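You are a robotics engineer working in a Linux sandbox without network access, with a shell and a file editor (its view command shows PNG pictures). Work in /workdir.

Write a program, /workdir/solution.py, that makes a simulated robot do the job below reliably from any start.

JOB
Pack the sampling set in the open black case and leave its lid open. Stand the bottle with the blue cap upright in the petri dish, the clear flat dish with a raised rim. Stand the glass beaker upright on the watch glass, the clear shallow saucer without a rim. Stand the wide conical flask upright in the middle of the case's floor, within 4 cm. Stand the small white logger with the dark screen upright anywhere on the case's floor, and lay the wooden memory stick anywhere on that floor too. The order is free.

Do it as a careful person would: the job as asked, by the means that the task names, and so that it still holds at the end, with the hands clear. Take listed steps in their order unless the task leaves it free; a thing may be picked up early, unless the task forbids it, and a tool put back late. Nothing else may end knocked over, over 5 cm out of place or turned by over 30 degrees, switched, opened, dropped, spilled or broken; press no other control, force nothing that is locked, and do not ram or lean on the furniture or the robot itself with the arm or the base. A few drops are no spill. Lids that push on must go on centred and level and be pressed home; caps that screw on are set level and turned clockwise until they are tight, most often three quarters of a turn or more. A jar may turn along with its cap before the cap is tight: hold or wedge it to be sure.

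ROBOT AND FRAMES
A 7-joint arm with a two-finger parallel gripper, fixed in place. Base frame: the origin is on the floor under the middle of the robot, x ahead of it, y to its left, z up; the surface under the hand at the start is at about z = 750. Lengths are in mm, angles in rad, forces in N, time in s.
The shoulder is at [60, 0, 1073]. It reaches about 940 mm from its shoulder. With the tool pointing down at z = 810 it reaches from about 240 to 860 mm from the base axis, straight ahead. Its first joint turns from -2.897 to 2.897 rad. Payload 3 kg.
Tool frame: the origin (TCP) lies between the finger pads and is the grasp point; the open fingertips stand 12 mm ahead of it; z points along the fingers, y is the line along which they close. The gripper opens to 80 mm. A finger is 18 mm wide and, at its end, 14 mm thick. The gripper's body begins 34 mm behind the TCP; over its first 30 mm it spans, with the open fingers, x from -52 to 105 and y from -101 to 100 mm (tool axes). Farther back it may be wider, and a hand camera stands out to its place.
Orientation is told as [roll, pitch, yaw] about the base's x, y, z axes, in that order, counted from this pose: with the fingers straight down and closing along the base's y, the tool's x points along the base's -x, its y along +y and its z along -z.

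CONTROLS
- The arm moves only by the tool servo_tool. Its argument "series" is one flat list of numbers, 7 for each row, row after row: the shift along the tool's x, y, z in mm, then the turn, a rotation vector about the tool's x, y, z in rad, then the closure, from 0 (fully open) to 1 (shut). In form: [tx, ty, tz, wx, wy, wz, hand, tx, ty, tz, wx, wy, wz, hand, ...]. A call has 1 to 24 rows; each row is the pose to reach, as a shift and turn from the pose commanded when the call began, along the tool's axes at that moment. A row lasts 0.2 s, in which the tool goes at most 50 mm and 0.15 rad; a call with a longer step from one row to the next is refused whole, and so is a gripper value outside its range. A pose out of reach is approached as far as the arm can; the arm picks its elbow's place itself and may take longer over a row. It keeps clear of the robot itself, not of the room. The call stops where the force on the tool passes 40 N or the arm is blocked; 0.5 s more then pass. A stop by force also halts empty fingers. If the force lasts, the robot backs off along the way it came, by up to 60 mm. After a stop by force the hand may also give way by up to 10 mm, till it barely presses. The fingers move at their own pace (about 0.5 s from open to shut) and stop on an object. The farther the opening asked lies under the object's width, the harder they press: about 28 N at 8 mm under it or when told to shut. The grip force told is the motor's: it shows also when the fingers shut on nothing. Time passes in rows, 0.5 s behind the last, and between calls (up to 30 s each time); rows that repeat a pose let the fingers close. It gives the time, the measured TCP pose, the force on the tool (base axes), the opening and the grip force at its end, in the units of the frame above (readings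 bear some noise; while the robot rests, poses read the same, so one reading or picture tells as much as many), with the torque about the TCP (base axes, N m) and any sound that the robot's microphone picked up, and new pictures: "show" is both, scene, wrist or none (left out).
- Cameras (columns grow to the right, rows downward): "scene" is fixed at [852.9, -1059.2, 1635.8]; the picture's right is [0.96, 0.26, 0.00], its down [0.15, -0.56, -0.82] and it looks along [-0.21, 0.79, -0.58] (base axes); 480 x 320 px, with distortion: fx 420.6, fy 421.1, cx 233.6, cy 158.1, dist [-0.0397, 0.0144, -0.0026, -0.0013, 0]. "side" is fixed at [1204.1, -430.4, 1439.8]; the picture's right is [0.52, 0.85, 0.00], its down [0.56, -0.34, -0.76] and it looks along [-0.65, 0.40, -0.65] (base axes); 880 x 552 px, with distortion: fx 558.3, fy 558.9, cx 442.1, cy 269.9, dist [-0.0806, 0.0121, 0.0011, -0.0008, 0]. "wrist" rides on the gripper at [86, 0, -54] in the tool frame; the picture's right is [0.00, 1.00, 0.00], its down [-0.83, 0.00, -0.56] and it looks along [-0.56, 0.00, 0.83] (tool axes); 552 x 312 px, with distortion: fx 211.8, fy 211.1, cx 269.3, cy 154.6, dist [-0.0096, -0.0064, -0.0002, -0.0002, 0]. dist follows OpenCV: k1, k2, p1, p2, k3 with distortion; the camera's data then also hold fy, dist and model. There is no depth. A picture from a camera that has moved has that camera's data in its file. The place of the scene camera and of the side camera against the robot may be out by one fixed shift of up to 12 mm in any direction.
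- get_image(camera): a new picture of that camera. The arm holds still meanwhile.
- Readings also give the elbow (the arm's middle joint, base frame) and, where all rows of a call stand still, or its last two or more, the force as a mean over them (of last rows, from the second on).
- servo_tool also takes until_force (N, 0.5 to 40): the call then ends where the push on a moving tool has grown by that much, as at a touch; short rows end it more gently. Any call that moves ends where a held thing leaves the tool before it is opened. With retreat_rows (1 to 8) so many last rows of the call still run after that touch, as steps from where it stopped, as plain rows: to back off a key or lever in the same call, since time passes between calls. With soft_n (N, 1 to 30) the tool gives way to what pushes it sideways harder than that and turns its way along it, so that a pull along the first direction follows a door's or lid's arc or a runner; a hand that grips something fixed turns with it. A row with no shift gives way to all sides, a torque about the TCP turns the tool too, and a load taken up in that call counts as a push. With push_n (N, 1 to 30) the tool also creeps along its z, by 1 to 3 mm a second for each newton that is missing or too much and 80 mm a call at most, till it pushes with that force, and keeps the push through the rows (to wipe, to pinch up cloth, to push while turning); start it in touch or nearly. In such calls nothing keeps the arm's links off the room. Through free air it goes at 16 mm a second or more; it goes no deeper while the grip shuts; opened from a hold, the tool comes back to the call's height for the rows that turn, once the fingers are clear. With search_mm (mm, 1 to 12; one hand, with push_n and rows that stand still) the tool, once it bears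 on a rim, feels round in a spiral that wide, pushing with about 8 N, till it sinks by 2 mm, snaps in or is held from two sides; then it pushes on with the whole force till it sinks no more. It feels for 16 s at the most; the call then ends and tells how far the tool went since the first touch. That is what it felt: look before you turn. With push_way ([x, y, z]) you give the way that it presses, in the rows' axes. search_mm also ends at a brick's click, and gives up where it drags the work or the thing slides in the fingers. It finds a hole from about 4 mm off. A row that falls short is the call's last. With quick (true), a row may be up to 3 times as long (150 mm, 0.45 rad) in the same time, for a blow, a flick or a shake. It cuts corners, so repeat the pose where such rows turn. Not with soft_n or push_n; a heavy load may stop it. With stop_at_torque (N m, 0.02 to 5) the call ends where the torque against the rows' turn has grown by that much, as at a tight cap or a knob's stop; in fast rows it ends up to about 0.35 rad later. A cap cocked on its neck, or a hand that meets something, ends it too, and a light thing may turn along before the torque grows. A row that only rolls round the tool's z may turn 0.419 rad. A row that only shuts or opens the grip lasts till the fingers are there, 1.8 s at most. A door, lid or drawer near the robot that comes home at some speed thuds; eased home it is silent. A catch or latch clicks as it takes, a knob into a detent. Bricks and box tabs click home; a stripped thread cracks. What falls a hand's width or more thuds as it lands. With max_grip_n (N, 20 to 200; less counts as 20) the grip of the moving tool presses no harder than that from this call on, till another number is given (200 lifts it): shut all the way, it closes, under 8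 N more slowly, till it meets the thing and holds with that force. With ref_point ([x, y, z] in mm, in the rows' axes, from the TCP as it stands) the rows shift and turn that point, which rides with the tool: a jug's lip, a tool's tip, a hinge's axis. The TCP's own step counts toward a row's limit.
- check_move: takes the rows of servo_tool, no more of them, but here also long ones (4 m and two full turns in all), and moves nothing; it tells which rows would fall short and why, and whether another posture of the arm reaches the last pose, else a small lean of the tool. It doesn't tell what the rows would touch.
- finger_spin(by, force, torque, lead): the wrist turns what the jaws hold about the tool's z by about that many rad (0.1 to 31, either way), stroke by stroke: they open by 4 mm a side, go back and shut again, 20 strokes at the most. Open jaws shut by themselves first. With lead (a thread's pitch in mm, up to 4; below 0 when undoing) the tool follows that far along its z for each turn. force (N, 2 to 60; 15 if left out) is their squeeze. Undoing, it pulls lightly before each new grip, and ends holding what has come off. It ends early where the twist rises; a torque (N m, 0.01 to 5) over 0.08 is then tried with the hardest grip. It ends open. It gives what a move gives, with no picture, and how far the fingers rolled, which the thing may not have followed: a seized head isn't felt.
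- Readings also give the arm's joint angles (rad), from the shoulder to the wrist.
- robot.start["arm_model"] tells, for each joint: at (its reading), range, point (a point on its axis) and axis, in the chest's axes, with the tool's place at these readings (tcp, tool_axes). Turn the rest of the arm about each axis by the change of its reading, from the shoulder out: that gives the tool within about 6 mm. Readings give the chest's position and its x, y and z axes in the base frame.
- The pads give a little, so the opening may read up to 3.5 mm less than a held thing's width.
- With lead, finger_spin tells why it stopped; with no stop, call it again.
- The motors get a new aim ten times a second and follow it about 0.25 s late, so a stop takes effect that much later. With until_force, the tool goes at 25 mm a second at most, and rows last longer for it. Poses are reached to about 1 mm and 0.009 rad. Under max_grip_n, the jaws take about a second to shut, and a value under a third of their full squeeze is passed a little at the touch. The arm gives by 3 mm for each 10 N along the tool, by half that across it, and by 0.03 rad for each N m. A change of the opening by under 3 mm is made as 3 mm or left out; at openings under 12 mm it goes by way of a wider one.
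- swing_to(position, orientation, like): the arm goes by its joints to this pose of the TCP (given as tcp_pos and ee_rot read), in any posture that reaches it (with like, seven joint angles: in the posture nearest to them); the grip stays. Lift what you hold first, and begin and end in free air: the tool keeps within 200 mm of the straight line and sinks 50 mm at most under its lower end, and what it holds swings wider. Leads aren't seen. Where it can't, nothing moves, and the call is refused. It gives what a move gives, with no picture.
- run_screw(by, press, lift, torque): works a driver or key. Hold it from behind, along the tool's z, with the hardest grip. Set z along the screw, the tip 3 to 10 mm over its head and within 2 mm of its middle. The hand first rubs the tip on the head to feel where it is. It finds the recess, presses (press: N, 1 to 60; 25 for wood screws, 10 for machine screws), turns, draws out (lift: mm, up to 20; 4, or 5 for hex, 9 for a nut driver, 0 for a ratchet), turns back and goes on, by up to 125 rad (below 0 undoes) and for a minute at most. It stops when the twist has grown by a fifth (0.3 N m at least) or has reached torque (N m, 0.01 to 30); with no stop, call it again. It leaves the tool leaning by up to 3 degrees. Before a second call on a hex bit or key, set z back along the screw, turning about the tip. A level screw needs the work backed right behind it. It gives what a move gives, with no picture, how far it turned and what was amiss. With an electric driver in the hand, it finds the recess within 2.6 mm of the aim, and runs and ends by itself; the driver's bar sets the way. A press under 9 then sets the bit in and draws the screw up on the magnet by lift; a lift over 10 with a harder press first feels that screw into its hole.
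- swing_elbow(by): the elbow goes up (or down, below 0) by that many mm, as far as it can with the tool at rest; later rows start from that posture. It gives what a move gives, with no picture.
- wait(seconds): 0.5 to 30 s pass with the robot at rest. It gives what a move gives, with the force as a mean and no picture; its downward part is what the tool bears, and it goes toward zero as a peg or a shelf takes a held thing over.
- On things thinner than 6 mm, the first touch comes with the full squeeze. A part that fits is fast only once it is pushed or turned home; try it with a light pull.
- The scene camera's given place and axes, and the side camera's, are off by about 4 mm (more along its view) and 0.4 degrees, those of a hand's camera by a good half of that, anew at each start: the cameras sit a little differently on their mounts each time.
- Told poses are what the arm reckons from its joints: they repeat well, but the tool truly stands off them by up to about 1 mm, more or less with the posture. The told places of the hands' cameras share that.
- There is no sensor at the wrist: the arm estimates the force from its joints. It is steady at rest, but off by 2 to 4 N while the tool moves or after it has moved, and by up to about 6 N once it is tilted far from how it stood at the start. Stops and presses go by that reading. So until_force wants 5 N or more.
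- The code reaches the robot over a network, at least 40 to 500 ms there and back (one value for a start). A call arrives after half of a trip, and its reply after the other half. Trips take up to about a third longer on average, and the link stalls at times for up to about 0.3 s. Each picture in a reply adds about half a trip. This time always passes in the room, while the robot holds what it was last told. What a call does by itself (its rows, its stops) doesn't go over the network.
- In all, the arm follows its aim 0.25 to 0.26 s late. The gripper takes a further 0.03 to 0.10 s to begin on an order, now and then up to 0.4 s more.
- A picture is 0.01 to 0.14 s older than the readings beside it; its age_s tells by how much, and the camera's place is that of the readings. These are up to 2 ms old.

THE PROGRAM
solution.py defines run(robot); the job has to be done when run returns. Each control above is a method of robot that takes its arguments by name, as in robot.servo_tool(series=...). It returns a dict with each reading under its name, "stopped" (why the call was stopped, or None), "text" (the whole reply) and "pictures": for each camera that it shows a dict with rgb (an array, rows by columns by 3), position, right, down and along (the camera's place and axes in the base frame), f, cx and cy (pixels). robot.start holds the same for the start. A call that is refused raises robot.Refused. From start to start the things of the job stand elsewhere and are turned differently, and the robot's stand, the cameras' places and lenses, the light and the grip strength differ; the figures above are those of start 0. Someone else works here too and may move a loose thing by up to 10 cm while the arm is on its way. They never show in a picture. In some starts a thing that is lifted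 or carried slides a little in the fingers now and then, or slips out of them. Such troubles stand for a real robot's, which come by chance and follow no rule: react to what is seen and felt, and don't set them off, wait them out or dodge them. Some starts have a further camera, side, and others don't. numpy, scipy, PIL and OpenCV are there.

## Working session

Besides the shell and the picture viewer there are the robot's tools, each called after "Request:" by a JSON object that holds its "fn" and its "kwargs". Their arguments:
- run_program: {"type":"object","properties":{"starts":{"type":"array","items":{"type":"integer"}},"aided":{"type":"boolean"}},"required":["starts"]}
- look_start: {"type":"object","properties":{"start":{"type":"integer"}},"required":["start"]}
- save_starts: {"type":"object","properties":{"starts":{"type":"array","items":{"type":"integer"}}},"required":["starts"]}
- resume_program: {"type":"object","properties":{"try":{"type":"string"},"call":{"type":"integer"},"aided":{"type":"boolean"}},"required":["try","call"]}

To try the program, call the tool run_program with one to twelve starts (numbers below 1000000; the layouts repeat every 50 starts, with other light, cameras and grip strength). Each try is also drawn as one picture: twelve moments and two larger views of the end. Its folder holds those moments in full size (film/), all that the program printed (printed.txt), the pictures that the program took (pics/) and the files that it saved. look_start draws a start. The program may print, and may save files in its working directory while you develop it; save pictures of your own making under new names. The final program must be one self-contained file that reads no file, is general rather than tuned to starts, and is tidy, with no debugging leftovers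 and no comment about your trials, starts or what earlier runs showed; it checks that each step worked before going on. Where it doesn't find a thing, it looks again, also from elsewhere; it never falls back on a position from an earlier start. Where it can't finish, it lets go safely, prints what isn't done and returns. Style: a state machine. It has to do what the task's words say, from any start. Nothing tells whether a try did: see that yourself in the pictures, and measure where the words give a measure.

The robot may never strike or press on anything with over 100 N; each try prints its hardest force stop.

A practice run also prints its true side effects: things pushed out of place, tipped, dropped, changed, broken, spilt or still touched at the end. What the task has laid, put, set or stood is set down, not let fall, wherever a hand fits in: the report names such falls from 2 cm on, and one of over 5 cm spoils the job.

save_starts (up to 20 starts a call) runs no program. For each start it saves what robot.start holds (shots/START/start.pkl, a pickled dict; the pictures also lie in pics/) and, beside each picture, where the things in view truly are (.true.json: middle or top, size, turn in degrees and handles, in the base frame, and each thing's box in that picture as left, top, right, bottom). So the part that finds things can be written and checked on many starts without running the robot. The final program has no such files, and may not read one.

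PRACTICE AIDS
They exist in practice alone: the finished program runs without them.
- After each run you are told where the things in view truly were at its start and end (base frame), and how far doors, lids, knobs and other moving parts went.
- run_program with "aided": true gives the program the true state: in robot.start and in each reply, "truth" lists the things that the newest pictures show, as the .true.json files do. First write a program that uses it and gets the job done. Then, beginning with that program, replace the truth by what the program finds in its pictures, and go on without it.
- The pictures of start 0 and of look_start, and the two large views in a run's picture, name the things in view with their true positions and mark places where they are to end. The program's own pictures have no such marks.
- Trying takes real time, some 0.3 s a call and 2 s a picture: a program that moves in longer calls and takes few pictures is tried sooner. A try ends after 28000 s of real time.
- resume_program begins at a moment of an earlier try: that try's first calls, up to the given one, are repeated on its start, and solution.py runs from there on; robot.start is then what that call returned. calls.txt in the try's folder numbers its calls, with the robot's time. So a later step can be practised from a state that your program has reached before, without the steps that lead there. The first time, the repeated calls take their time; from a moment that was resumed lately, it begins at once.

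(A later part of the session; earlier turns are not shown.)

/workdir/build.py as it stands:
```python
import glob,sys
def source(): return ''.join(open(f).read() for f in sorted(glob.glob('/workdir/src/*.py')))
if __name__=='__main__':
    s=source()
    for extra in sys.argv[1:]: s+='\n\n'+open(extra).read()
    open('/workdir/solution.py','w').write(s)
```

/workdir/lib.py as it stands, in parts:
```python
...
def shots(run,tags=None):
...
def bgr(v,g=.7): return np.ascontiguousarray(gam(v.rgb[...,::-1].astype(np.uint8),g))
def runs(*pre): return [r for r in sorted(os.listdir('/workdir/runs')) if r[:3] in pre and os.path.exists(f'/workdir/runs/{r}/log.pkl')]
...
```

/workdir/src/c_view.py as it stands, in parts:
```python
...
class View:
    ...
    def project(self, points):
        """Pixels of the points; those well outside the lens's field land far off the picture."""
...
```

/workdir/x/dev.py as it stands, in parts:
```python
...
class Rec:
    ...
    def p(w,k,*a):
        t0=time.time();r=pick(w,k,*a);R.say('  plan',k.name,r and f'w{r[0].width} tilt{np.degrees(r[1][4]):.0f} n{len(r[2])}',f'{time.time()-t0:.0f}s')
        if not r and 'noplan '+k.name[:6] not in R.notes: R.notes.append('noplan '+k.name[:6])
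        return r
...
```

Request:
{"fn": "run_program", "kwargs": {"starts": [3,4,8,9,10,13,14,15,19,23], "aided": true}}

```text
start 3: the program ran to its end; ended at 288 s after 142 calls; force stops 0; side effects: logger tipped; flask tipped; flask was dropped, not set down; logger was dropped, not set down; conical flask was let fall 5 cm into its place; picture: runs/027_start3/film.png
truly, at the start (base frame, mm): wooden memory stick middle [728.0, 195.0, 851.0], turned -56.0 degrees; tool case top [544.0, -233.0, 754.0], turned -135.0 degrees; room logger middle [912.0, 29.0, 884.0], turned 9.0 degrees; water bottle middle [344.0, -160.0, 818.0], turned -96.0 degrees; petri dish middle [656.0, -217.0, 761.0], turned -45.0 degrees; lab beaker middle [360.0, -7.0, 797.0], turned 82.0 degrees; watch glass middle [529.0, -345.0, 759.0], turned -45.0 degrees; conical flask middle [302.0, -404.0, 822.0], turned 56.0 degrees; cap middle [344.0, -160.0, 879.0], turned -96.0 degrees; tool case lid middle [642.0, -330.0, 933.0], turned to 100.0 degrees (shut 0.0, open 100.0); tool case middle [544.0, -233.0, 770.0], turned -135.0 degrees; small black box middle [686.0, -307.0, 792.0], turned -135.0 degrees; second alt key middle [603.0, 71.0, 771.0], slid to -0.0 (shut 0.0, open 3.0); sys key middle [620.0, 54.0, 771.0], slid to -0.0 (shut 0.0, open 3.0); menu key middle [637.0, 38.0, 771.0], slid to -0.0 (shut 0.0, open 3.0); second ctrl key middle [654.0, 21.0, 771.0], slid to -0.0 (shut 0.0, open 3.0)
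truly, at the end (base frame, mm): wooden memory stick middle [728.0, 195.0, 851.0], turned -56.0 degrees; tool case top [544.0, -233.0, 754.0], turned -135.0 degrees; room logger middle [439.0, -255.0, 768.0], turned 92.0 degrees; water bottle middle [653.0, -219.0, 826.0], turned 99.0 degrees; petri dish middle [656.0, -217.0, 761.0], turned -45.0 degrees; lab beaker middle [529.0, -344.0, 811.0], turned -88.0 degrees; watch glass middle [529.0, -345.0, 759.0], turned -45.0 degrees; conical flask middle [269.0, -502.0, 780.0], turned -54.0 degrees; cap middle [653.0, -219.0, 886.0], turned 99.0 degrees; tool case lid middle [642.0, -331.0, 933.0], turned to 100.0 degrees (shut 0.0, open 100.0); tool case middle [544.0, -233.0, 770.0], turned -135.0 degrees; small black box middle [686.0, -307.0, 792.0], turned -135.0 degrees; black box lid middle [695.0, -315.0, 793.0], turned -135.0 degrees; second ctrl key middle [654.0, 21.0, 771.0], slid to -0.0 (shut 0.0, open 3.0); left key middle [675.0, 2.0, 771.0], slid to -0.0 (shut 0.0, open 3.0); menu key middle [637.0, 38.0, 771.0], slid to -0.0 (shut 0.0, open 3.0)
truly, parts that move: tool case lid turns from 0 (shut) to 100 (open) degrees: 100 at the start, 100 to 100 on the way, 100 at the end; second alt key slides from 0 (shut) to 3 (open) mm: -0 at the start, -0 to -0 on the way, -0 at the end; sys key slides from 0 (shut) to 3 (open) mm: -0 at the start, -0 to -0 on the way, -0 at the end; menu key slides from 0 (shut) to 3 (open) mm: -0 at the start, -0 to -0 on the way, -0 at the end; second ctrl key slides from 0 (shut) to 3 (open) mm: -0 at the start, -0 to -0 on the way, -0 at the end; space key slides from 0 (shut) to 3 (open) mm: -0 at the start, -0 to -0 on the way, -0 at the end; alt key slides from 0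 (shut) to 3 (open) mm: -0 at the start, -0 to -0 on the way, -0 at the end; letter b key slides from 0 (shut) to 3 (open) mm: -0 at the start, -0 to -0 on the way, -0 at the end
Not done: wooden memory stick, logger, flask

start 4: the program ran to its end; ended at 281 s after 149 calls; force stops 0; side effects: logger tipped; water bottle tipped; picture: runs/027_start4/film.png
truly, at the start (base frame, mm): wooden memory stick middle [726.0, 206.0, 851.0], turned 148.0 degrees; tool case top [544.0, -233.0, 754.0], turned -135.0 degrees; room logger middle [916.0, 34.0, 884.0], turned 23.0 degrees; water bottle middle [385.0, -128.0, 818.0], turned -109.0 degrees; petri dish middle [656.0, -217.0, 761.0], turned -45.0 degrees; lab beaker middle [471.0, -16.0, 797.0], turned -81.0 degrees; watch glass middle [529.0, -345.0, 759.0], turned -45.0 degrees; conical flask middle [259.0, -438.0, 822.0], turned -100.0 degrees; chromatograph standby key middle [237.0, 319.0, 1163.0], slid to -0.0 (shut 0.0, open 2.0); chromatograph cool key middle [218.0, 337.0, 1163.0], slid to -0.0 (shut 0.0, open 2.0); chromatograph stop key middle [201.0, 354.0, 1163.0], slid to -0.0 (shut 0.0, open 2.0); chromatograph plus key middle [227.0, 329.0, 974.0], slid to -0.0 (shut 0.0, open 2.0); chromatograph start key middle [184.0, 371.0, 1163.0], slid to -0.0 (shut 0.0, open 2.0); chromatograph minus key middle [194.0, 361.0, 974.0], slid to -0.0 (shut 0.0, open 2.0); lot tag middle [433.0, 481.0, 1330.0], turned -45.0 degrees; ctrl key middle [465.0, 202.0, 771.0], slid to -0.0 (shut 0.0, open 3.0)
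truly, at the end (base frame, mm): wooden memory stick middle [726.0, 206.0, 851.0], turned 148.0 degrees; tool case top [544.0, -233.0, 754.0], turned -135.0 degrees; room logger middle [903.0, 68.0, 860.0], turned 25.0 degrees; water bottle middle [438.0, -27.0, 785.0], turned -1.0 degrees; petri dish middle [656.0, -217.0, 761.0], turned -45.0 degrees; lab beaker middle [530.0, -348.0, 811.0], turned 134.0 degrees; watch glass middle [529.0, -345.0, 759.0], turned -45.0 degrees; conical flask middle [539.0, -231.0, 826.0], turned -85.0 degrees; tool case lid middle [642.0, -330.0, 933.0], turned to 100.0 degrees (shut 0.0, open 100.0); tool case middle [544.0, -233.0, 770.0], turned -135.0 degrees; cap middle [439.0, 33.0, 785.0], turned -1.0 degrees; small black box middle [686.0, -307.0, 792.0], turned -135.0 degrees; black box lid middle [695.0, -315.0, 793.0], turned -135.0 degrees; second ctrl key middle [654.0, 21.0, 771.0], slid to -0.0 (shut 0.0, open 3.0); left key middle [675.0, 2.0, 771.0], slid to -0.0 (shut 0.0, open 3.0); menu key middle [637.0, 38.0, 771.0], slid to -0.0 (shut 0.0, open 3.0)
truly, parts that move: chromatograph standby key slides from 0 (shut) to 2 (open) mm: -0 at the start, -0 to -0 on the way, -0 at the end; chromatograph cool key slides from 0 (shut) to 2 (open) mm: -0 at the start, -0 to -0 on the way, -0 at the end; chromatograph stop key slides from 0 (shut) to 2 (open) mm: -0 at the start, -0 to -0 on the way, -0 at the end; chromatograph plus key slides from 0 (shut) to 2 (open) mm: -0 at the start, -0 to -0 on the way, -0 at the end; chromatograph start key slides from 0 (shut) to 2 (open) mm: -0 at the start, -0 to -0 on the way, -0 at the end; chromatograph minus key slides from 0 (shut) to 2 (open) mm: -0 at the start, -0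 to -0 on the way, -0 at the end; ctrl key slides from 0 (shut) to 3 (open) mm: -0 at the start, -0 to -0 on the way, -0 at the end; tool case lid turns from 0 (shut) to 100 (open) degrees: 100 at the start, 100 to 100 on the way, 100 at the end
Not done: wooden memory stick, logger, bottle

start 8: the program ran to its end; ended at 239 s after 151 calls; force stops 0; side effects: logger tipped; beaker tipped; flask tipped; water bottle tipped; logger was dropped, not set down; flask was dropped, not set down; picture: runs/027_start8/film.png
truly, at the start (base frame, mm): wooden memory stick middle [374.0, 680.0, 851.0], turned -8.0 degrees; tool case top [600.0, 170.0, 754.0], turned -90.0 degrees; room logger middle [647.0, 623.0, 884.0], turned -17.0 degrees; water bottle middle [399.0, 56.0, 818.0], turned -84.0 degrees; petri dish middle [668.0, 260.0, 761.0], turned 0.0 degrees; lab beaker middle [318.0, 245.0, 797.0], turned -25.0 degrees; watch glass middle [668.0, 80.0, 759.0], turned 0.0 degrees; conical flask middle [354.0, -112.0, 822.0], turned -85.0 degrees; cap middle [399.0, 56.0, 879.0], turned -84.0 degrees; space key middle [355.0, 424.0, 771.0], slid to -0.0 (shut 0.0, open 3.0); second alt key middle [426.0, 426.0, 771.0], slid to -0.0 (shut 0.0, open 3.0); letter n key middle [371.0, 444.0, 771.0], slid to -0.0 (shut 0.0, open 3.0); letter b key middle [352.0, 443.0, 771.0], slid to -0.0 (shut 0.0, open 3.0); letter m key middle [390.0, 444.0, 771.0], slid to -0.0 (shut 0.0, open 3.0); letter v key middle [333.0, 443.0, 771.0], slid to -0.0 (shut 0.0, open 3.0); alt key middle [284.0, 423.0, 771.0], slid to -0.0 (shut 0.0, open 3.0)
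truly, at the end (base frame, mm): wooden memory stick middle [374.0, 680.0, 851.0], turned -7.0 degrees; tool case top [600.0, 170.0, 754.0], turned -90.0 degrees; room logger middle [603.0, 431.0, 790.0], turned -58.0 degrees; water bottle middle [455.0, 23.0, 821.0], turned -88.0 degrees; petri dish middle [668.0, 260.0, 761.0], turned 0.0 degrees; lab beaker middle [306.0, 273.0, 783.0], turned -107.0 degrees; watch glass middle [668.0, 80.0, 759.0], turned 0.0 degrees; conical flask middle [442.0, -118.0, 780.0], turned -107.0 degrees; cap middle [488.0, 3.0, 867.0], turned -88.0 degrees
truly, parts that move: space key slides from 0 (shut) to 3 (open) mm: -0 at the start, -0 to -0 on the way, -0 at the end; second alt key slides from 0 (shut) to 3 (open) mm: -0 at the start, -0 to -0 on the way, -0 at the end; letter n key slides from 0 (shut) to 3 (open) mm: -0 at the start, -0 to -0 on the way, -0 at the end; letter b key slides from 0 (shut) to 3 (open) mm: -0 at the start, -0 to -0 on the way, -0 at the end; letter m key slides from 0 (shut) to 3 (open) mm: -0 at the start, -0 to -0 on the way, -0 at the end; letter v key slides from 0 (shut) to 3 (open) mm: -0 at the start, -0 to -0 on the way, -0 at the end; alt key slides from 0 (shut) to 3 (open) mm: -0 at the start, -0 to -0 on the way, -0 at the end; chromatograph standby key slides from 0 (shut) to 2 (open) mm: -0 at the start, -0 to -0 on the way, -0 at the end
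Not done: wooden memory stick, logger, beaker, bottle, flask

start 9: the program ran to its end; ended at 331 s after 188 calls; force stops 0; side effects: logger tipped; logger was dropped, not set down; room logger was let fall 7 cm into its place; picture: runs/027_start9/film.png
truly, at the start (base frame, mm): wooden memory stick middle [724.0, 208.0, 851.0], turned -69.0 degrees; tool case top [544.0, -233.0, 754.0], turned -135.0 degrees; room logger middle [944.0, 77.0, 884.0], turned -57.0 degrees; water bottle middle [257.0, -235.0, 818.0], turned 22.0 degrees; petri dish middle [656.0, -218.0, 761.0], turned -45.0 degrees; lab beaker middle [409.0, 40.0, 797.0], turned -179.0 degrees; watch glass middle [529.0, -345.0, 759.0], turned -45.0 degrees; conical flask middle [305.0, -499.0, 822.0], turned 173.0 degrees; space key middle [551.0, 120.0, 771.0], slid to -0.0 (shut 0.0, open 3.0); alt key middle [500.0, 169.0, 771.0], slid to -0.0 (shut 0.0, open 3.0); letter v key middle [549.0, 148.0, 771.0], slid to -0.0 (shut 0.0, open 3.0); letter c key middle [535.0, 161.0, 771.0], slid to -0.0 (shut 0.0, open 3.0); letter b key middle [563.0, 135.0, 771.0], slid to -0.0 (shut 0.0, open 3.0); letter x key middle [521.0, 174.0, 771.0], slid to -0.0 (shut 0.0, open 3.0); letter n key middle [576.0, 122.0, 771.0], slid to -0.0 (shut 0.0, open 3.0); fn key middle [483.0, 185.0, 771.0], slid to -0.0 (shut 0.0, open 3.0)
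truly, at the end (base frame, mm): wooden memory stick middle [724.0, 208.0, 851.0], turned -69.0 degrees; tool case top [544.0, -233.0, 754.0], turned -135.0 degrees; room logger middle [522.0, -184.0, 768.0], turned -33.0 degrees; water bottle middle [656.0, -216.0, 826.0], turned -142.0 degrees; petri dish middle [656.0, -218.0, 761.0], turned -45.0 degrees; lab beaker middle [527.0, -345.0, 811.0], turned -14.0 degrees; watch glass middle [529.0, -345.0, 759.0], turned -45.0 degrees; conical flask middle [301.0, -493.0, 822.0], turned -158.0 degrees; cap middle [656.0, -216.0, 886.0], turned -142.0 degrees; tool case lid middle [642.0, -331.0, 933.0], turned to 100.0 degrees (shut 0.0, open 100.0); logger key middle [543.0, -151.0, 768.0], slid to -0.0 (shut 0.0, open 2.0); tool case middle [544.0, -233.0, 770.0], turned -135.0 degrees; 10 mm spanner middle [682.0, -295.0, 842.0], turned 47.0 degrees; small black box middle [686.0, -307.0, 792.0], turned -135.0 degrees; second ctrl key middle [654.0, 21.0, 771.0], slid to -0.0 (shut 0.0, open 3.0); left key middle [675.0, 2.0, 771.0], slid to -0.0 (shut 0.0, open 3.0)
truly, parts that move: space key slides from 0 (shut) to 3 (open) mm: -0 at the start, -0 to -0 on the way, -0 at the end; alt key slides from 0 (shut) to 3 (open) mm: -0 at the start, -0 to -0 on the way, -0 at the end; letter v key slides from 0 (shut) to 3 (open) mm: -0 at the start, -0 to -0 on the way, -0 at the end; letter c key slides from 0 (shut) to 3 (open) mm: -0 at the start, -0 to -0 on the way, -0 at the end; letter b key slides from 0 (shut) to 3 (open) mm: -0 at the start, -0 to -0 on the way, -0 at the end; letter x key slides from 0 (shut) to 3 (open) mm: -0 at the start, -0 to -0 on the way, -0 at the end; letter n key slides from 0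 (shut) to 3 (open) mm: -0 at the start, -0 to -0 on the way, -0 at the end; fn key slides from 0 (shut) to 3 (open) mm: -0 at the start, -0 to -0 on the way, -0 at the end
Not done: wooden memory stick, logger, flask

start 10: the program ran to its end; ended at 312 s after 197 calls; force stops 0; side effects: flask tipped; flask was dropped, not set down; conical flask was let fall 5 cm into its place; picture: runs/027_start10/film.png
truly, at the start (base frame, mm): wooden memory stick middle [765.0, 200.0, 851.0], turned -123.0 degrees; tool case top [580.0, -268.0, 754.0], turned -135.0 degrees; room logger middle [815.0, 97.0, 884.0], turned -55.0 degrees; water bottle middle [419.0, -160.0, 818.0], turned 129.0 degrees; petri dish middle [691.0, -253.0, 761.0], turned -45.0 degrees; lab beaker middle [508.0, -65.0, 797.0], turned -8.0 degrees; watch glass middle [564.0, -380.0, 759.0], turned -45.0 degrees; conical flask middle [305.0, -500.0, 822.0], turned -66.0 degrees; cap middle [419.0, -160.0, 879.0], turned 129.0 degrees; tool case lid middle [677.0, -366.0, 933.0], turned to 100.0 degrees (shut 0.0, open 100.0); tool case middle [580.0, -268.0, 770.0], turned -135.0 degrees
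truly, at the end (base frame, mm): wooden memory stick middle [765.0, 200.0, 851.0], turned -123.0 degrees; tool case top [580.0, -268.0, 754.0], turned -135.0 degrees; room logger middle [602.0, -179.0, 792.0], turned 0.0 degrees; water bottle middle [690.0, -253.0, 826.0], turned -36.0 degrees; petri dish middle [691.0, -253.0, 761.0], turned -45.0 degrees; lab beaker middle [566.0, -382.0, 811.0], turned 138.0 degrees; watch glass middle [564.0, -380.0, 759.0], turned -45.0 degrees; conical flask middle [209.0, -445.0, 780.0], turned -137.0 degrees; logger key middle [602.0, -179.0, 831.0], slid to -0.0 (shut 0.0, open 2.0); cap middle [690.0, -253.0, 886.0], turned -36.0 degrees; tool case lid middle [677.0, -366.0, 933.0], turned to 100.0 degrees (shut 0.0, open 100.0); tool case middle [580.0, -268.0, 770.0], turned -135.0 degrees; 10 mm spanner middle [717.0, -330.0, 842.0], turned 47.0 degrees; small black box middle [722.0, -342.0, 792.0], turned -135.0 degrees; second ctrl key middle [690.0, -14.0, 771.0], slid to -0.0 (shut 0.0, open 3.0); left key middle [710.0, -33.0, 771.0], slid to -0.0 (shut 0.0, open 3.0)
truly, parts that move: tool case lid turns from 0 (shut) to 100 (open) degrees: 100 at the start, 100 to 100 on the way, 100 at the end; space key slides from 0 (shut) to 3 (open) mm: -0 at the start, -0 to -0 on the way, -0 at the end; alt key slides from 0 (shut) to 3 (open) mm: -0 at the start, -0 to -0 on the way, -0 at the end; second alt key slides from 0 (shut) to 3 (open) mm: -0 at the start, -0 to -0 on the way, -0 at the end; letter b key slides from 0 (shut) to 3 (open) mm: -0 at the start, -0 to -0 on the way, -0 at the end; fn key slides from 0 (shut) to 3 (open) mm: -0 at the start, -0 to -0 on the way, -0 at the end; letter v key slides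 from 0 (shut) to 3 (open) mm: -0 at the start, -0 to -0 on the way, -0 at the end; letter n key slides from 0 (shut) to 3 (open) mm: -0 at the start, -0 to -0 on the way, -0 at the end
Not done: wooden memory stick, flask

start 13: the program ran to its end; ended at 310 s after 159 calls; force stops 0; side effects: beaker tipped; picture: runs/027_start13/film.png
truly, at the start (base frame, mm): wooden memory stick middle [449.0, 728.0, 851.0], turned 13.0 degrees; tool case top [650.0, 220.0, 754.0], turned -90.0 degrees; room logger middle [695.0, 660.0, 884.0], turned -139.0 degrees; water bottle middle [368.0, 128.0, 818.0], turned -28.0 degrees; petri dish middle [718.0, 310.0, 761.0], turned 0.0 degrees; lab beaker middle [412.0, 293.0, 797.0], turned -106.0 degrees; watch glass middle [718.0, 130.0, 759.0], turned 0.0 degrees; conical flask middle [595.0, -80.0, 822.0], turned -37.0 degrees; chromatograph stop key middle [-8.0, 393.0, 1163.0], slid to -0.0 (shut 0.0, open 2.0); shift key middle [286.0, 491.0, 771.0], slid to -0.0 (shut 0.0, open 3.0); ctrl key middle [286.0, 472.0, 771.0], slid to -0.0 (shut 0.0, open 3.0); caps key middle [290.0, 510.0, 771.0], slid to -0.0 (shut 0.0, open 3.0); backslash key middle [307.0, 491.0, 771.0], slid to -0.0 (shut 0.0, open 3.0); fn key middle [310.0, 472.0, 771.0], slid to -0.0 (shut 0.0, open 3.0); tab key middle [288.0, 529.0, 771.0], slid to -0.0 (shut 0.0, open 3.0); letter a key middle [316.0, 510.0, 771.0], slid to -0.0 (shut 0.0, open 3.0)
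truly, at the end (base frame, mm): wooden memory stick middle [449.0, 728.0, 851.0], turned 13.0 degrees; tool case top [650.0, 220.0, 754.0], turned -90.0 degrees; room logger middle [596.0, 134.0, 792.0], turned 128.0 degrees; water bottle middle [715.0, 310.0, 826.0], turned 167.0 degrees; petri dish middle [718.0, 310.0, 761.0], turned 0.0 degrees; lab beaker middle [386.0, 364.0, 783.0], turned -149.0 degrees; watch glass middle [718.0, 130.0, 759.0], turned 0.0 degrees; conical flask middle [652.0, 220.0, 826.0], turned 24.0 degrees; logger key middle [596.0, 134.0, 831.0], slid to -0.0 (shut 0.0, open 2.0); tool case lid middle [788.0, 220.0, 933.0], turned to 100.0 degrees (shut 0.0, open 100.0); cap middle [715.0, 310.0, 886.0], turned 167.0 degrees; tool case middle [650.0, 220.0, 770.0], turned -90.0 degrees; small black box middle [802.0, 268.0, 792.0], turned -90.0 degrees; black box lid middle [814.0, 268.0, 793.0], turned -90.0 degrees; vial cap middle [900.0, 204.0, 782.0], turned 0.0 degrees; vial cap middle [900.0, 247.0, 782.0], turned 0.0 degrees
truly, parts that move: chromatograph stop key slides from 0 (shut) to 2 (open) mm: -0 at the start, -0 to -0 on the way, -0 at the end; shift key slides from 0 (shut) to 3 (open) mm: -0 at the start, -0 to -0 on the way, -0 at the end; ctrl key slides from 0 (shut) to 3 (open) mm: -0 at the start, -0 to -0 on the way, -0 at the end; caps key slides from 0 (shut) to 3 (open) mm: -0 at the start, -0 to -0 on the way, -0 at the end; backslash key slides from 0 (shut) to 3 (open) mm: -0 at the start, -0 to -0 on the way, -0 at the end; fn key slides from 0 (shut) to 3 (open) mm: -0 at the start, -0 to -0 on the way, -0 at the end; tab key slides from 0 (shut) to 3 (open) mm: -0 at the start, -0 to -0 on the way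, -0 at the end; letter a key slides from 0 (shut) to 3 (open) mm: -0 at the start, -0 to -0 on the way, -0 at the end
Not done: wooden memory stick, beaker

start 14: the program ran to its end; ended at 244 s after 148 calls; force stops 0; side effects: logger tipped; flask tipped; water bottle tipped; room logger was let fall 3 cm into its place; picture: runs/027_start14/film.png
truly, at the start (base frame, mm): wooden memory stick middle [451.0, 664.0, 851.0], turned -43.0 degrees; tool case top [693.0, 81.0, 754.0], turned -60.0 degrees; room logger middle [663.0, 660.0, 884.0], turned -95.0 degrees; water bottle middle [382.0, 129.0, 818.0], turned -28.0 degrees; petri dish middle [706.0, 193.0, 761.0], turned 30.0 degrees; lab beaker middle [446.0, 262.0, 797.0], turned 155.0 degrees; watch glass middle [797.0, 38.0, 759.0], turned 30.0 degrees; conical flask middle [389.0, 6.0, 822.0], turned 9.0 degrees; cap middle [382.0, 129.0, 879.0], turned -28.0 degrees
truly, at the end (base frame, mm): wooden memory stick middle [451.0, 664.0, 851.0], turned -43.0 degrees; tool case top [693.0, 81.0, 754.0], turned -60.0 degrees; room logger middle [724.0, -3.0, 788.0], turned 177.0 degrees; water bottle middle [464.0, 177.0, 785.0], turned -59.0 degrees; petri dish middle [706.0, 193.0, 761.0], turned 30.0 degrees; lab beaker middle [797.0, 36.0, 811.0], turned 75.0 degrees; watch glass middle [797.0, 38.0, 759.0], turned 30.0 degrees; conical flask middle [534.0, 74.0, 809.0], turned -12.0 degrees; tool case lid middle [812.0, 151.0, 933.0], turned to 100.0 degrees (shut 0.0, open 100.0); tool case middle [693.0, 81.0, 770.0], turned -60.0 degrees; 10 mm spanner middle [778.0, 211.0, 832.0], turned 119.0 degrees; cap middle [516.0, 208.0, 785.0], turned -59.0 degrees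; small black box middle [797.0, 271.0, 792.0], turned -85.0 degrees; black box lid middle [814.0, 272.0, 794.0], turned -85.0 degrees; vial cap middle [900.0, 204.0, 782.0], turned 0.0 degrees; vial cap middle [900.0, 247.0, 782.0], turned 0.0 degrees
truly, parts that move: space key slides from 0 (shut) to 3 (open) mm: -0 at the start, -0 to -0 on the way, -0 at the end; second alt key slides from 0 (shut) to 3 (open) mm: -0 at the start, -0 to -0 on the way, -0 at the end; sys key slides from 0 (shut) to 3 (open) mm: -0 at the start, -0 to -0 on the way, -0 at the end; alt key slides from 0 (shut) to 3 (open) mm: -0 at the start, -0 to -0 on the way, -0 at the end; tool case lid turns from 0 (shut) to 100 (open) degrees: 100 at the start, 100 to 100 on the way, 100 at the end; letter n key slides from 0 (shut) to 3 (open) mm: -0 at the start, -0 to -0 on the way, -0 at the end; menu key slides from 0 (shut) to 3 (open) mm: -0 at the start, -0 to -0 on the way, -0 at the end; prt key slides from 0 (shut) to 3 (open) mm: -0 at the start, -0 to -0 on the way, -0 at the end
Not done: wooden memory stick, logger, bottle, flask

start 15: the program ran to its end; ended at 239 s after 141 calls; force stops 0; side effects: logger tipped; beaker tipped; logger was dropped, not set down; room logger was let fall 10 cm into its place; picture: runs/027_start15/film.png
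truly, at the start (base frame, mm): wooden memory stick middle [862.0, 131.0, 851.0], turned -50.0 degrees; tool case top [612.0, -275.0, 754.0], turned -179.0 degrees; room logger middle [969.0, 17.0, 884.0], turned 126.0 degrees; water bottle middle [376.0, -109.0, 818.0], turned -2.0 degrees; petri dish middle [704.0, -342.0, 761.0], turned -89.0 degrees; lab beaker middle [478.0, 40.0, 797.0], turned -127.0 degrees; watch glass middle [524.0, -345.0, 759.0], turned -89.0 degrees; conical flask middle [345.0, -373.0, 822.0], turned 34.0 degrees; cap middle [376.0, -109.0, 879.0], turned -2.0 degrees; tool case lid middle [615.0, -414.0, 933.0], turned to 100.0 degrees (shut 0.0, open 100.0)
truly, at the end (base frame, mm): wooden memory stick middle [862.0, 131.0, 851.0], turned -50.0 degrees; tool case top [612.0, -275.0, 754.0], turned -179.0 degrees; room logger middle [909.0, -56.0, 779.0], turned 102.0 degrees; water bottle middle [705.0, -342.0, 826.0], turned 149.0 degrees; petri dish middle [704.0, -342.0, 761.0], turned -89.0 degrees; lab beaker middle [478.0, 113.0, 783.0], turned -169.0 degrees; watch glass middle [524.0, -345.0, 759.0], turned -89.0 degrees; conical flask middle [611.0, -268.0, 826.0], turned 35.0 degrees; cap middle [705.0, -342.0, 886.0], turned 149.0 degrees; tool case lid middle [615.0, -414.0, 933.0], turned to 100.0 degrees (shut 0.0, open 100.0); tool case middle [612.0, -275.0, 770.0], turned -179.0 degrees; right key middle [772.0, -24.0, 771.0], slid to -0.0 (shut 0.0, open 3.0); down key middle [759.0, -11.0, 771.0], slid to -0.0 (shut 0.0, open 3.0); pad zero key middle [799.0, -49.0, 771.0], slid to -0.0 (shut 0.0, open 3.0); left key middle [745.0, 2.0, 771.0], slid to -0.0 (shut 0.0, open 3.0); pad dot key middle [819.0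, -69.0, 771.0], slid to -0.0 (shut 0.0, open 3.0)
truly, parts that move: tool case lid turns from 0 (shut) to 100 (open) degrees: 100 at the start, 100 to 100 on the way, 100 at the end; space key slides from 0 (shut) to 3 (open) mm: -0 at the start, -0 to -0 on the way, -0 at the end; alt key slides from 0 (shut) to 3 (open) mm: -0 at the start, -0 to -0 on the way, -0 at the end; fn key slides from 0 (shut) to 3 (open) mm: -0 at the start, -0 to -0 on the way, -0 at the end; second alt key slides from 0 (shut) to 3 (open) mm: -0 at the start, -0 to -0 on the way, -0 at the end; letter v key slides from 0 (shut) to 3 (open) mm: -0 at the start, -0 to -0 on the way, -0 at the end; letter b key slides from 0 (shut) to 3 (open) mm: -0 at the start, -0 to -0 on the way, -0 at the end; letter c key slides from 0 (shut) to 3 (open) mm: -0 at the start, -0 to -0 on the way, -0 at the end
Not done: wooden memory stick, logger, beaker

start 19: the program ran to its end; ended at 339 s after 203 calls; force stops 0; side effects: water bottle tipped; picture: runs/027_start19/film.png
truly, at the start (base frame, mm): wooden memory stick middle [802.0, 209.0, 851.0], turned -23.0 degrees; tool case top [547.0, -379.0, 754.0], turned 45.0 degrees; room logger middle [962.0, 54.0, 884.0], turned 142.0 degrees; water bottle middle [445.0, -78.0, 818.0], turned 136.0 degrees; petri dish middle [436.0, -395.0, 761.0], turned 135.0 degrees; lab beaker middle [542.0, -41.0, 797.0], turned -34.0 degrees; watch glass middle [563.0, -267.0, 759.0], turned 135.0 degrees; conical flask middle [305.0, -462.0, 822.0], turned 60.0 degrees; chromatograph plus key middle [298.0, 329.0, 974.0], slid to -0.0 (shut 0.0, open 2.0); cap middle [445.0, -78.0, 879.0], turned 136.0 degrees; ctrl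 key middle [536.0, 202.0, 771.0], slid to -0.0 (shut 0.0, open 3.0); fn key middle [553.0, 185.0, 771.0], slid to -0.0 (shut 0.0, open 3.0); shift key middle [549.0, 215.0, 771.0], slid to -0.0 (shut 0.0, open 3.0); backslash key middle [565.0, 201.0, 771.0], slid to -0.0 (shut 0.0, open 3.0); alt key middle [570.0, 169.0, 771.0], slid to -0.0 (shut 0.0, open 3.0); caps key middle [566.0, 226.0, 771.0], slid to -0.0 (shut 0.0, open 3.0)
truly, at the end (base frame, mm): wooden memory stick middle [802.0, 209.0, 851.0], turned -23.0 degrees; tool case top [547.0, -379.0, 754.0], turned 45.0 degrees; room logger middle [524.0, -469.0, 792.0], turned -150.0 degrees; water bottle middle [369.0, -153.0, 785.0], turned 135.0 degrees; petri dish middle [436.0, -395.0, 761.0], turned 135.0 degrees; lab beaker middle [562.0, -265.0, 811.0], turned -60.0 degrees; watch glass middle [563.0, -267.0, 759.0], turned 135.0 degrees; conical flask middle [548.0, -378.0, 826.0], turned 45.0 degrees; logger key middle [524.0, -469.0, 831.0], slid to -0.0 (shut 0.0, open 2.0); tool case lid middle [449.0, -282.0, 933.0], turned to 100.0 degrees (shut 0.0, open 100.0); tool case middle [547.0, -379.0, 770.0], turned 45.0 degrees; black box lid middle [775.0, -309.0, 815.0], turned -136.0 degrees; vial cap middle [780.0, -421.0, 782.0], turned -45.0 degrees; small black box middle [763.0, -295.0, 813.0], turned -138.0 degrees; sample vial middle [780.0, -421.0, 768.0], turned -45.0 degrees; vial cap middle [811.0, -452.0, 782.0], turned -45.0 degrees
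truly, parts that move: chromatograph plus key slides from 0 (shut) to 2 (open) mm: -0 at the start, -0 to -0 on the way, -0 at the end; ctrl key slides from 0 (shut) to 3 (open) mm: -0 at the start, -0 to -0 on the way, -0 at the end; fn key slides from 0 (shut) to 3 (open) mm: -0 at the start, -0 to -0 on the way, -0 at the end; shift key slides from 0 (shut) to 3 (open) mm: -0 at the start, -0 to -0 on the way, -0 at the end; backslash key slides from 0 (shut) to 3 (open) mm: -0 at the start, -0 to -0 on the way, -0 at the end; alt key slides from 0 (shut) to 3 (open) mm: -0 at the start, -0 to -0 on the way, -0 at the end; caps key slides from 0 (shut) to 3 (open) mm: -0 at the start, -0 to -0 on the way, -0 at the end; tool case lid turns from 0 (shut) to 100 (open) degrees: 100 at the start, 100 to 100 on the way, 100 at the end
Not done: wooden memory stick, bottle

start 23: the program ran to its end; ended at 254 s after 159 calls; force stops 0; side effects: logger tipped; beaker tipped; flask tipped; flask was dropped, not set down; logger was dropped, not set down; room logger was let fall 7 cm into its place; picture: runs/027_start23/film.png
truly, at the start (base frame, mm): wooden memory stick middle [346.0, 650.0, 851.0], turned 137.0 degrees; tool case top [550.0, 220.0, 754.0], turned -90.0 degrees; room logger middle [613.0, 722.0, 884.0], turned -12.0 degrees; water bottle middle [299.0, 219.0, 818.0], turned 58.0 degrees; petri dish middle [618.0, 310.0, 761.0], turned 0.0 degrees; lab beaker middle [257.0, 324.0, 797.0], turned -13.0 degrees; watch glass middle [618.0, 130.0, 759.0], turned 0.0 degrees; conical flask middle [401.0, -44.0, 822.0], turned -89.0 degrees; cap middle [299.0, 219.0, 879.0], turned 58.0 degrees; tool case lid middle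 [688.0, 220.0, 933.0], turned to 100.0 degrees (shut 0.0, open 100.0); second alt key middle [376.0, 476.0, 771.0], slid to -0.0 (shut 0.0, open 3.0); space key middle [305.0, 474.0, 771.0], slid to -0.0 (shut 0.0, open 3.0); sys key middle [400.0, 476.0, 771.0], slid to -0.0 (shut 0.0, open 3.0); menu key middle [424.0, 477.0, 771.0], slid to -0.0 (shut 0.0, open 3.0); comma key middle [359.0, 495.0, 771.0], slid to -0.0 (shut 0.0, open 3.0); letter m key middle [340.0, 494.0, 771.0], slid to -0.0 (shut 0.0, open 3.0)
truly, at the end (base frame, mm): wooden memory stick middle [346.0, 650.0, 851.0], turned 137.0 degrees; tool case top [550.0, 220.0, 754.0], turned -90.0 degrees; room logger middle [524.0, 262.0, 768.0], turned 3.0 degrees; water bottle middle [618.0, 310.0, 826.0], turned -110.0 degrees; petri dish middle [618.0, 310.0, 761.0], turned 0.0 degrees; lab beaker middle [198.0, 380.0, 784.0], turned 64.0 degrees; watch glass middle [618.0, 130.0, 759.0], turned 0.0 degrees; conical flask middle [506.0, -76.0, 780.0], turned -104.0 degrees; cap middle [618.0, 310.0, 886.0], turned -110.0 degrees; tool case lid middle [687.0, 220.0, 933.0], turned to 99.8 degrees (shut 0.0, open 100.0); tool case middle [550.0, 220.0, 770.0], turned -90.0 degrees; 10 mm spanner middle [690.0, 274.0, 842.0], turned 92.0 degrees; small black box middle [702.0, 268.0, 792.0], turned -90.0 degrees; second ctrl key middle [448.0, 478.0, 771.0], slid to -0.0 (shut 0.0, open 3.0); left key middle [476.0, 478.0, 771.0], slid to -0.0 (shut 0.0, open 3.0); menu key middle [424.0, 477.0, 771.0], slid to -0.0 (shut 0.0, open 3.0)
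truly, parts that move: tool case lid turns from 0 (shut) to 100 (open) degrees: 100 at the start, 99.7 to 100 on the way, 99.8 at the end; second alt key slides from 0 (shut) to 3 (open) mm: -0 at the start, -0 to -0 on the way, -0 at the end; space key slides from 0 (shut) to 3 (open) mm: -0 at the start, -0 to -0 on the way, -0 at the end; sys key slides from 0 (shut) to 3 (open) mm: -0 at the start, -0 to -0 on the way, -0 at the end; menu key slides from 0 (shut) to 3 (open) mm: -0 at the start, -0 to -0 on the way, -0 at the end; comma key slides from 0 (shut) to 3 (open) mm: -0 at the start, -0 to -0 on the way, -0 at the end; letter m key slides from 0 (shut) to 3 (open) mm: -0 at the start, -0 to -0 on the way, -0 at the end; pad dot key slides from 0 (shut) to 3 (open) mm: -0 at the start, -0 to -0 on the way, -0 at the end
Not done: wooden memory stick, logger, beaker, flask
```

```bash
cd /workdir && cat > t50.py <<'E'
from lib import *
N={'bottle':'water bottle','beaker':'lab beaker','flask':'conical flask','logger':'room logger'}
def cases(groups=('027',),extra=('026_start268','024_start226')):
    out=[]
    for r in runs(*groups)+list(extra):
        S=shots(r);cur=None
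        for s in S:
            if s['tag'].startswith('relocate') and s['tag'].split()[-1] in N:
                k=s['tag'].split()[-1];t=s['all'].get(N[k])
                if cur is None or cur['k']!=k: cur=dict(run=r,k=k,S=[]);out.append(cur)
                cur['S'].append(s);cur['t']=t
            else: cur=None
    return [c for c in out if c['t']['tilt']>20]
if __name__=='__main__':
    C=cases();pickle.dump([(c['run'],c['k']) for c in C],open('/tmp/cases.pkl','wb'));rows=[]
    for c in C: print(c['run'],c['k'],len(c['S']),c['t']['centre'],c['t']['yaw'],c['t']['tilt'])
    for name,ks in (('a',('logger',)),('b',('beaker','bottle')),('c',('flask',))):
        rows=[]
        for c in C:
            if c['k'] not in ks: continue
            ims=[]
            for s in c['S'][:6]:
                v=s['view'];p=v.project(np.array([c['t']['centre']]))[0];h=100 if name=='a' else 170
                ims.append(cv2.resize(cv2.getRectSubPix(bgr(v,.9),(h,h),tuple(map(float,p.clip(0,600)))),(200,200),interpolation=cv2.INTER_CUBIC))
            ims+=[ims[0]*0]*(6-len(ims));rows.append(np.hstack(ims))
        cv2.imwrite(f'v/{name}.png',np.vstack(rows))
E
python t50.py
```

```text
027_start10 flask 7 [209.0, -445.0, 780.0] -137.0 99
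027_start13 beaker 7 [386.0, 364.0, 783.0] -149.0 89
027_start14 logger 7 [724.0, -3.0, 788.0] -178.0 90
027_start14 bottle 7 [464.0, 177.0, 785.0] -59.0 90
027_start14 flask 7 [534.0, 74.0, 809.0] -12.0 74
027_start15 logger 7 [909.0, -56.0, 779.0] 102.0 101
027_start15 beaker 7 [478.0, 113.0, 783.0] -169.0 89
027_start19 bottle 7 [369.0, -153.0, 785.0] 135.0 90
027_start23 logger 7 [524.0, 262.0, 768.0] 3.0 90
027_start23 beaker 7 [198.0, 380.0, 784.0] 64.0 89
027_start23 flask 7 [506.0, -76.0, 780.0] -104.0 99
027_start3 logger 7 [439.0, -255.0, 768.0] 92.0 90
027_start3 flask 7 [269.0, -502.0, 780.0] -54.0 99
027_start4 logger 7 [903.0, 68.0, 860.0] 25.0 90
027_start4 bottle 7 [438.0, -27.0, 785.0] -1.0 90
027_start8 logger 7 [603.0, 431.0, 790.0] -58.0 90
027_start8 beaker 7 [306.0, 273.0, 783.0] -107.0 90
027_start8 bottle 7 [455.0, 23.0, 821.0] -88.0 40
027_start8 flask 7 [442.0, -118.0, 780.0] -107.0 99
027_start9 logger 7 [522.0, -184.0, 768.0] -33.0 90
026_start268 beaker 7 [277.0, 258.0, 784.0] 21.0 88
024_start226 bottle 7 [541.0, -348.0, 789.0] 30.0 90
```

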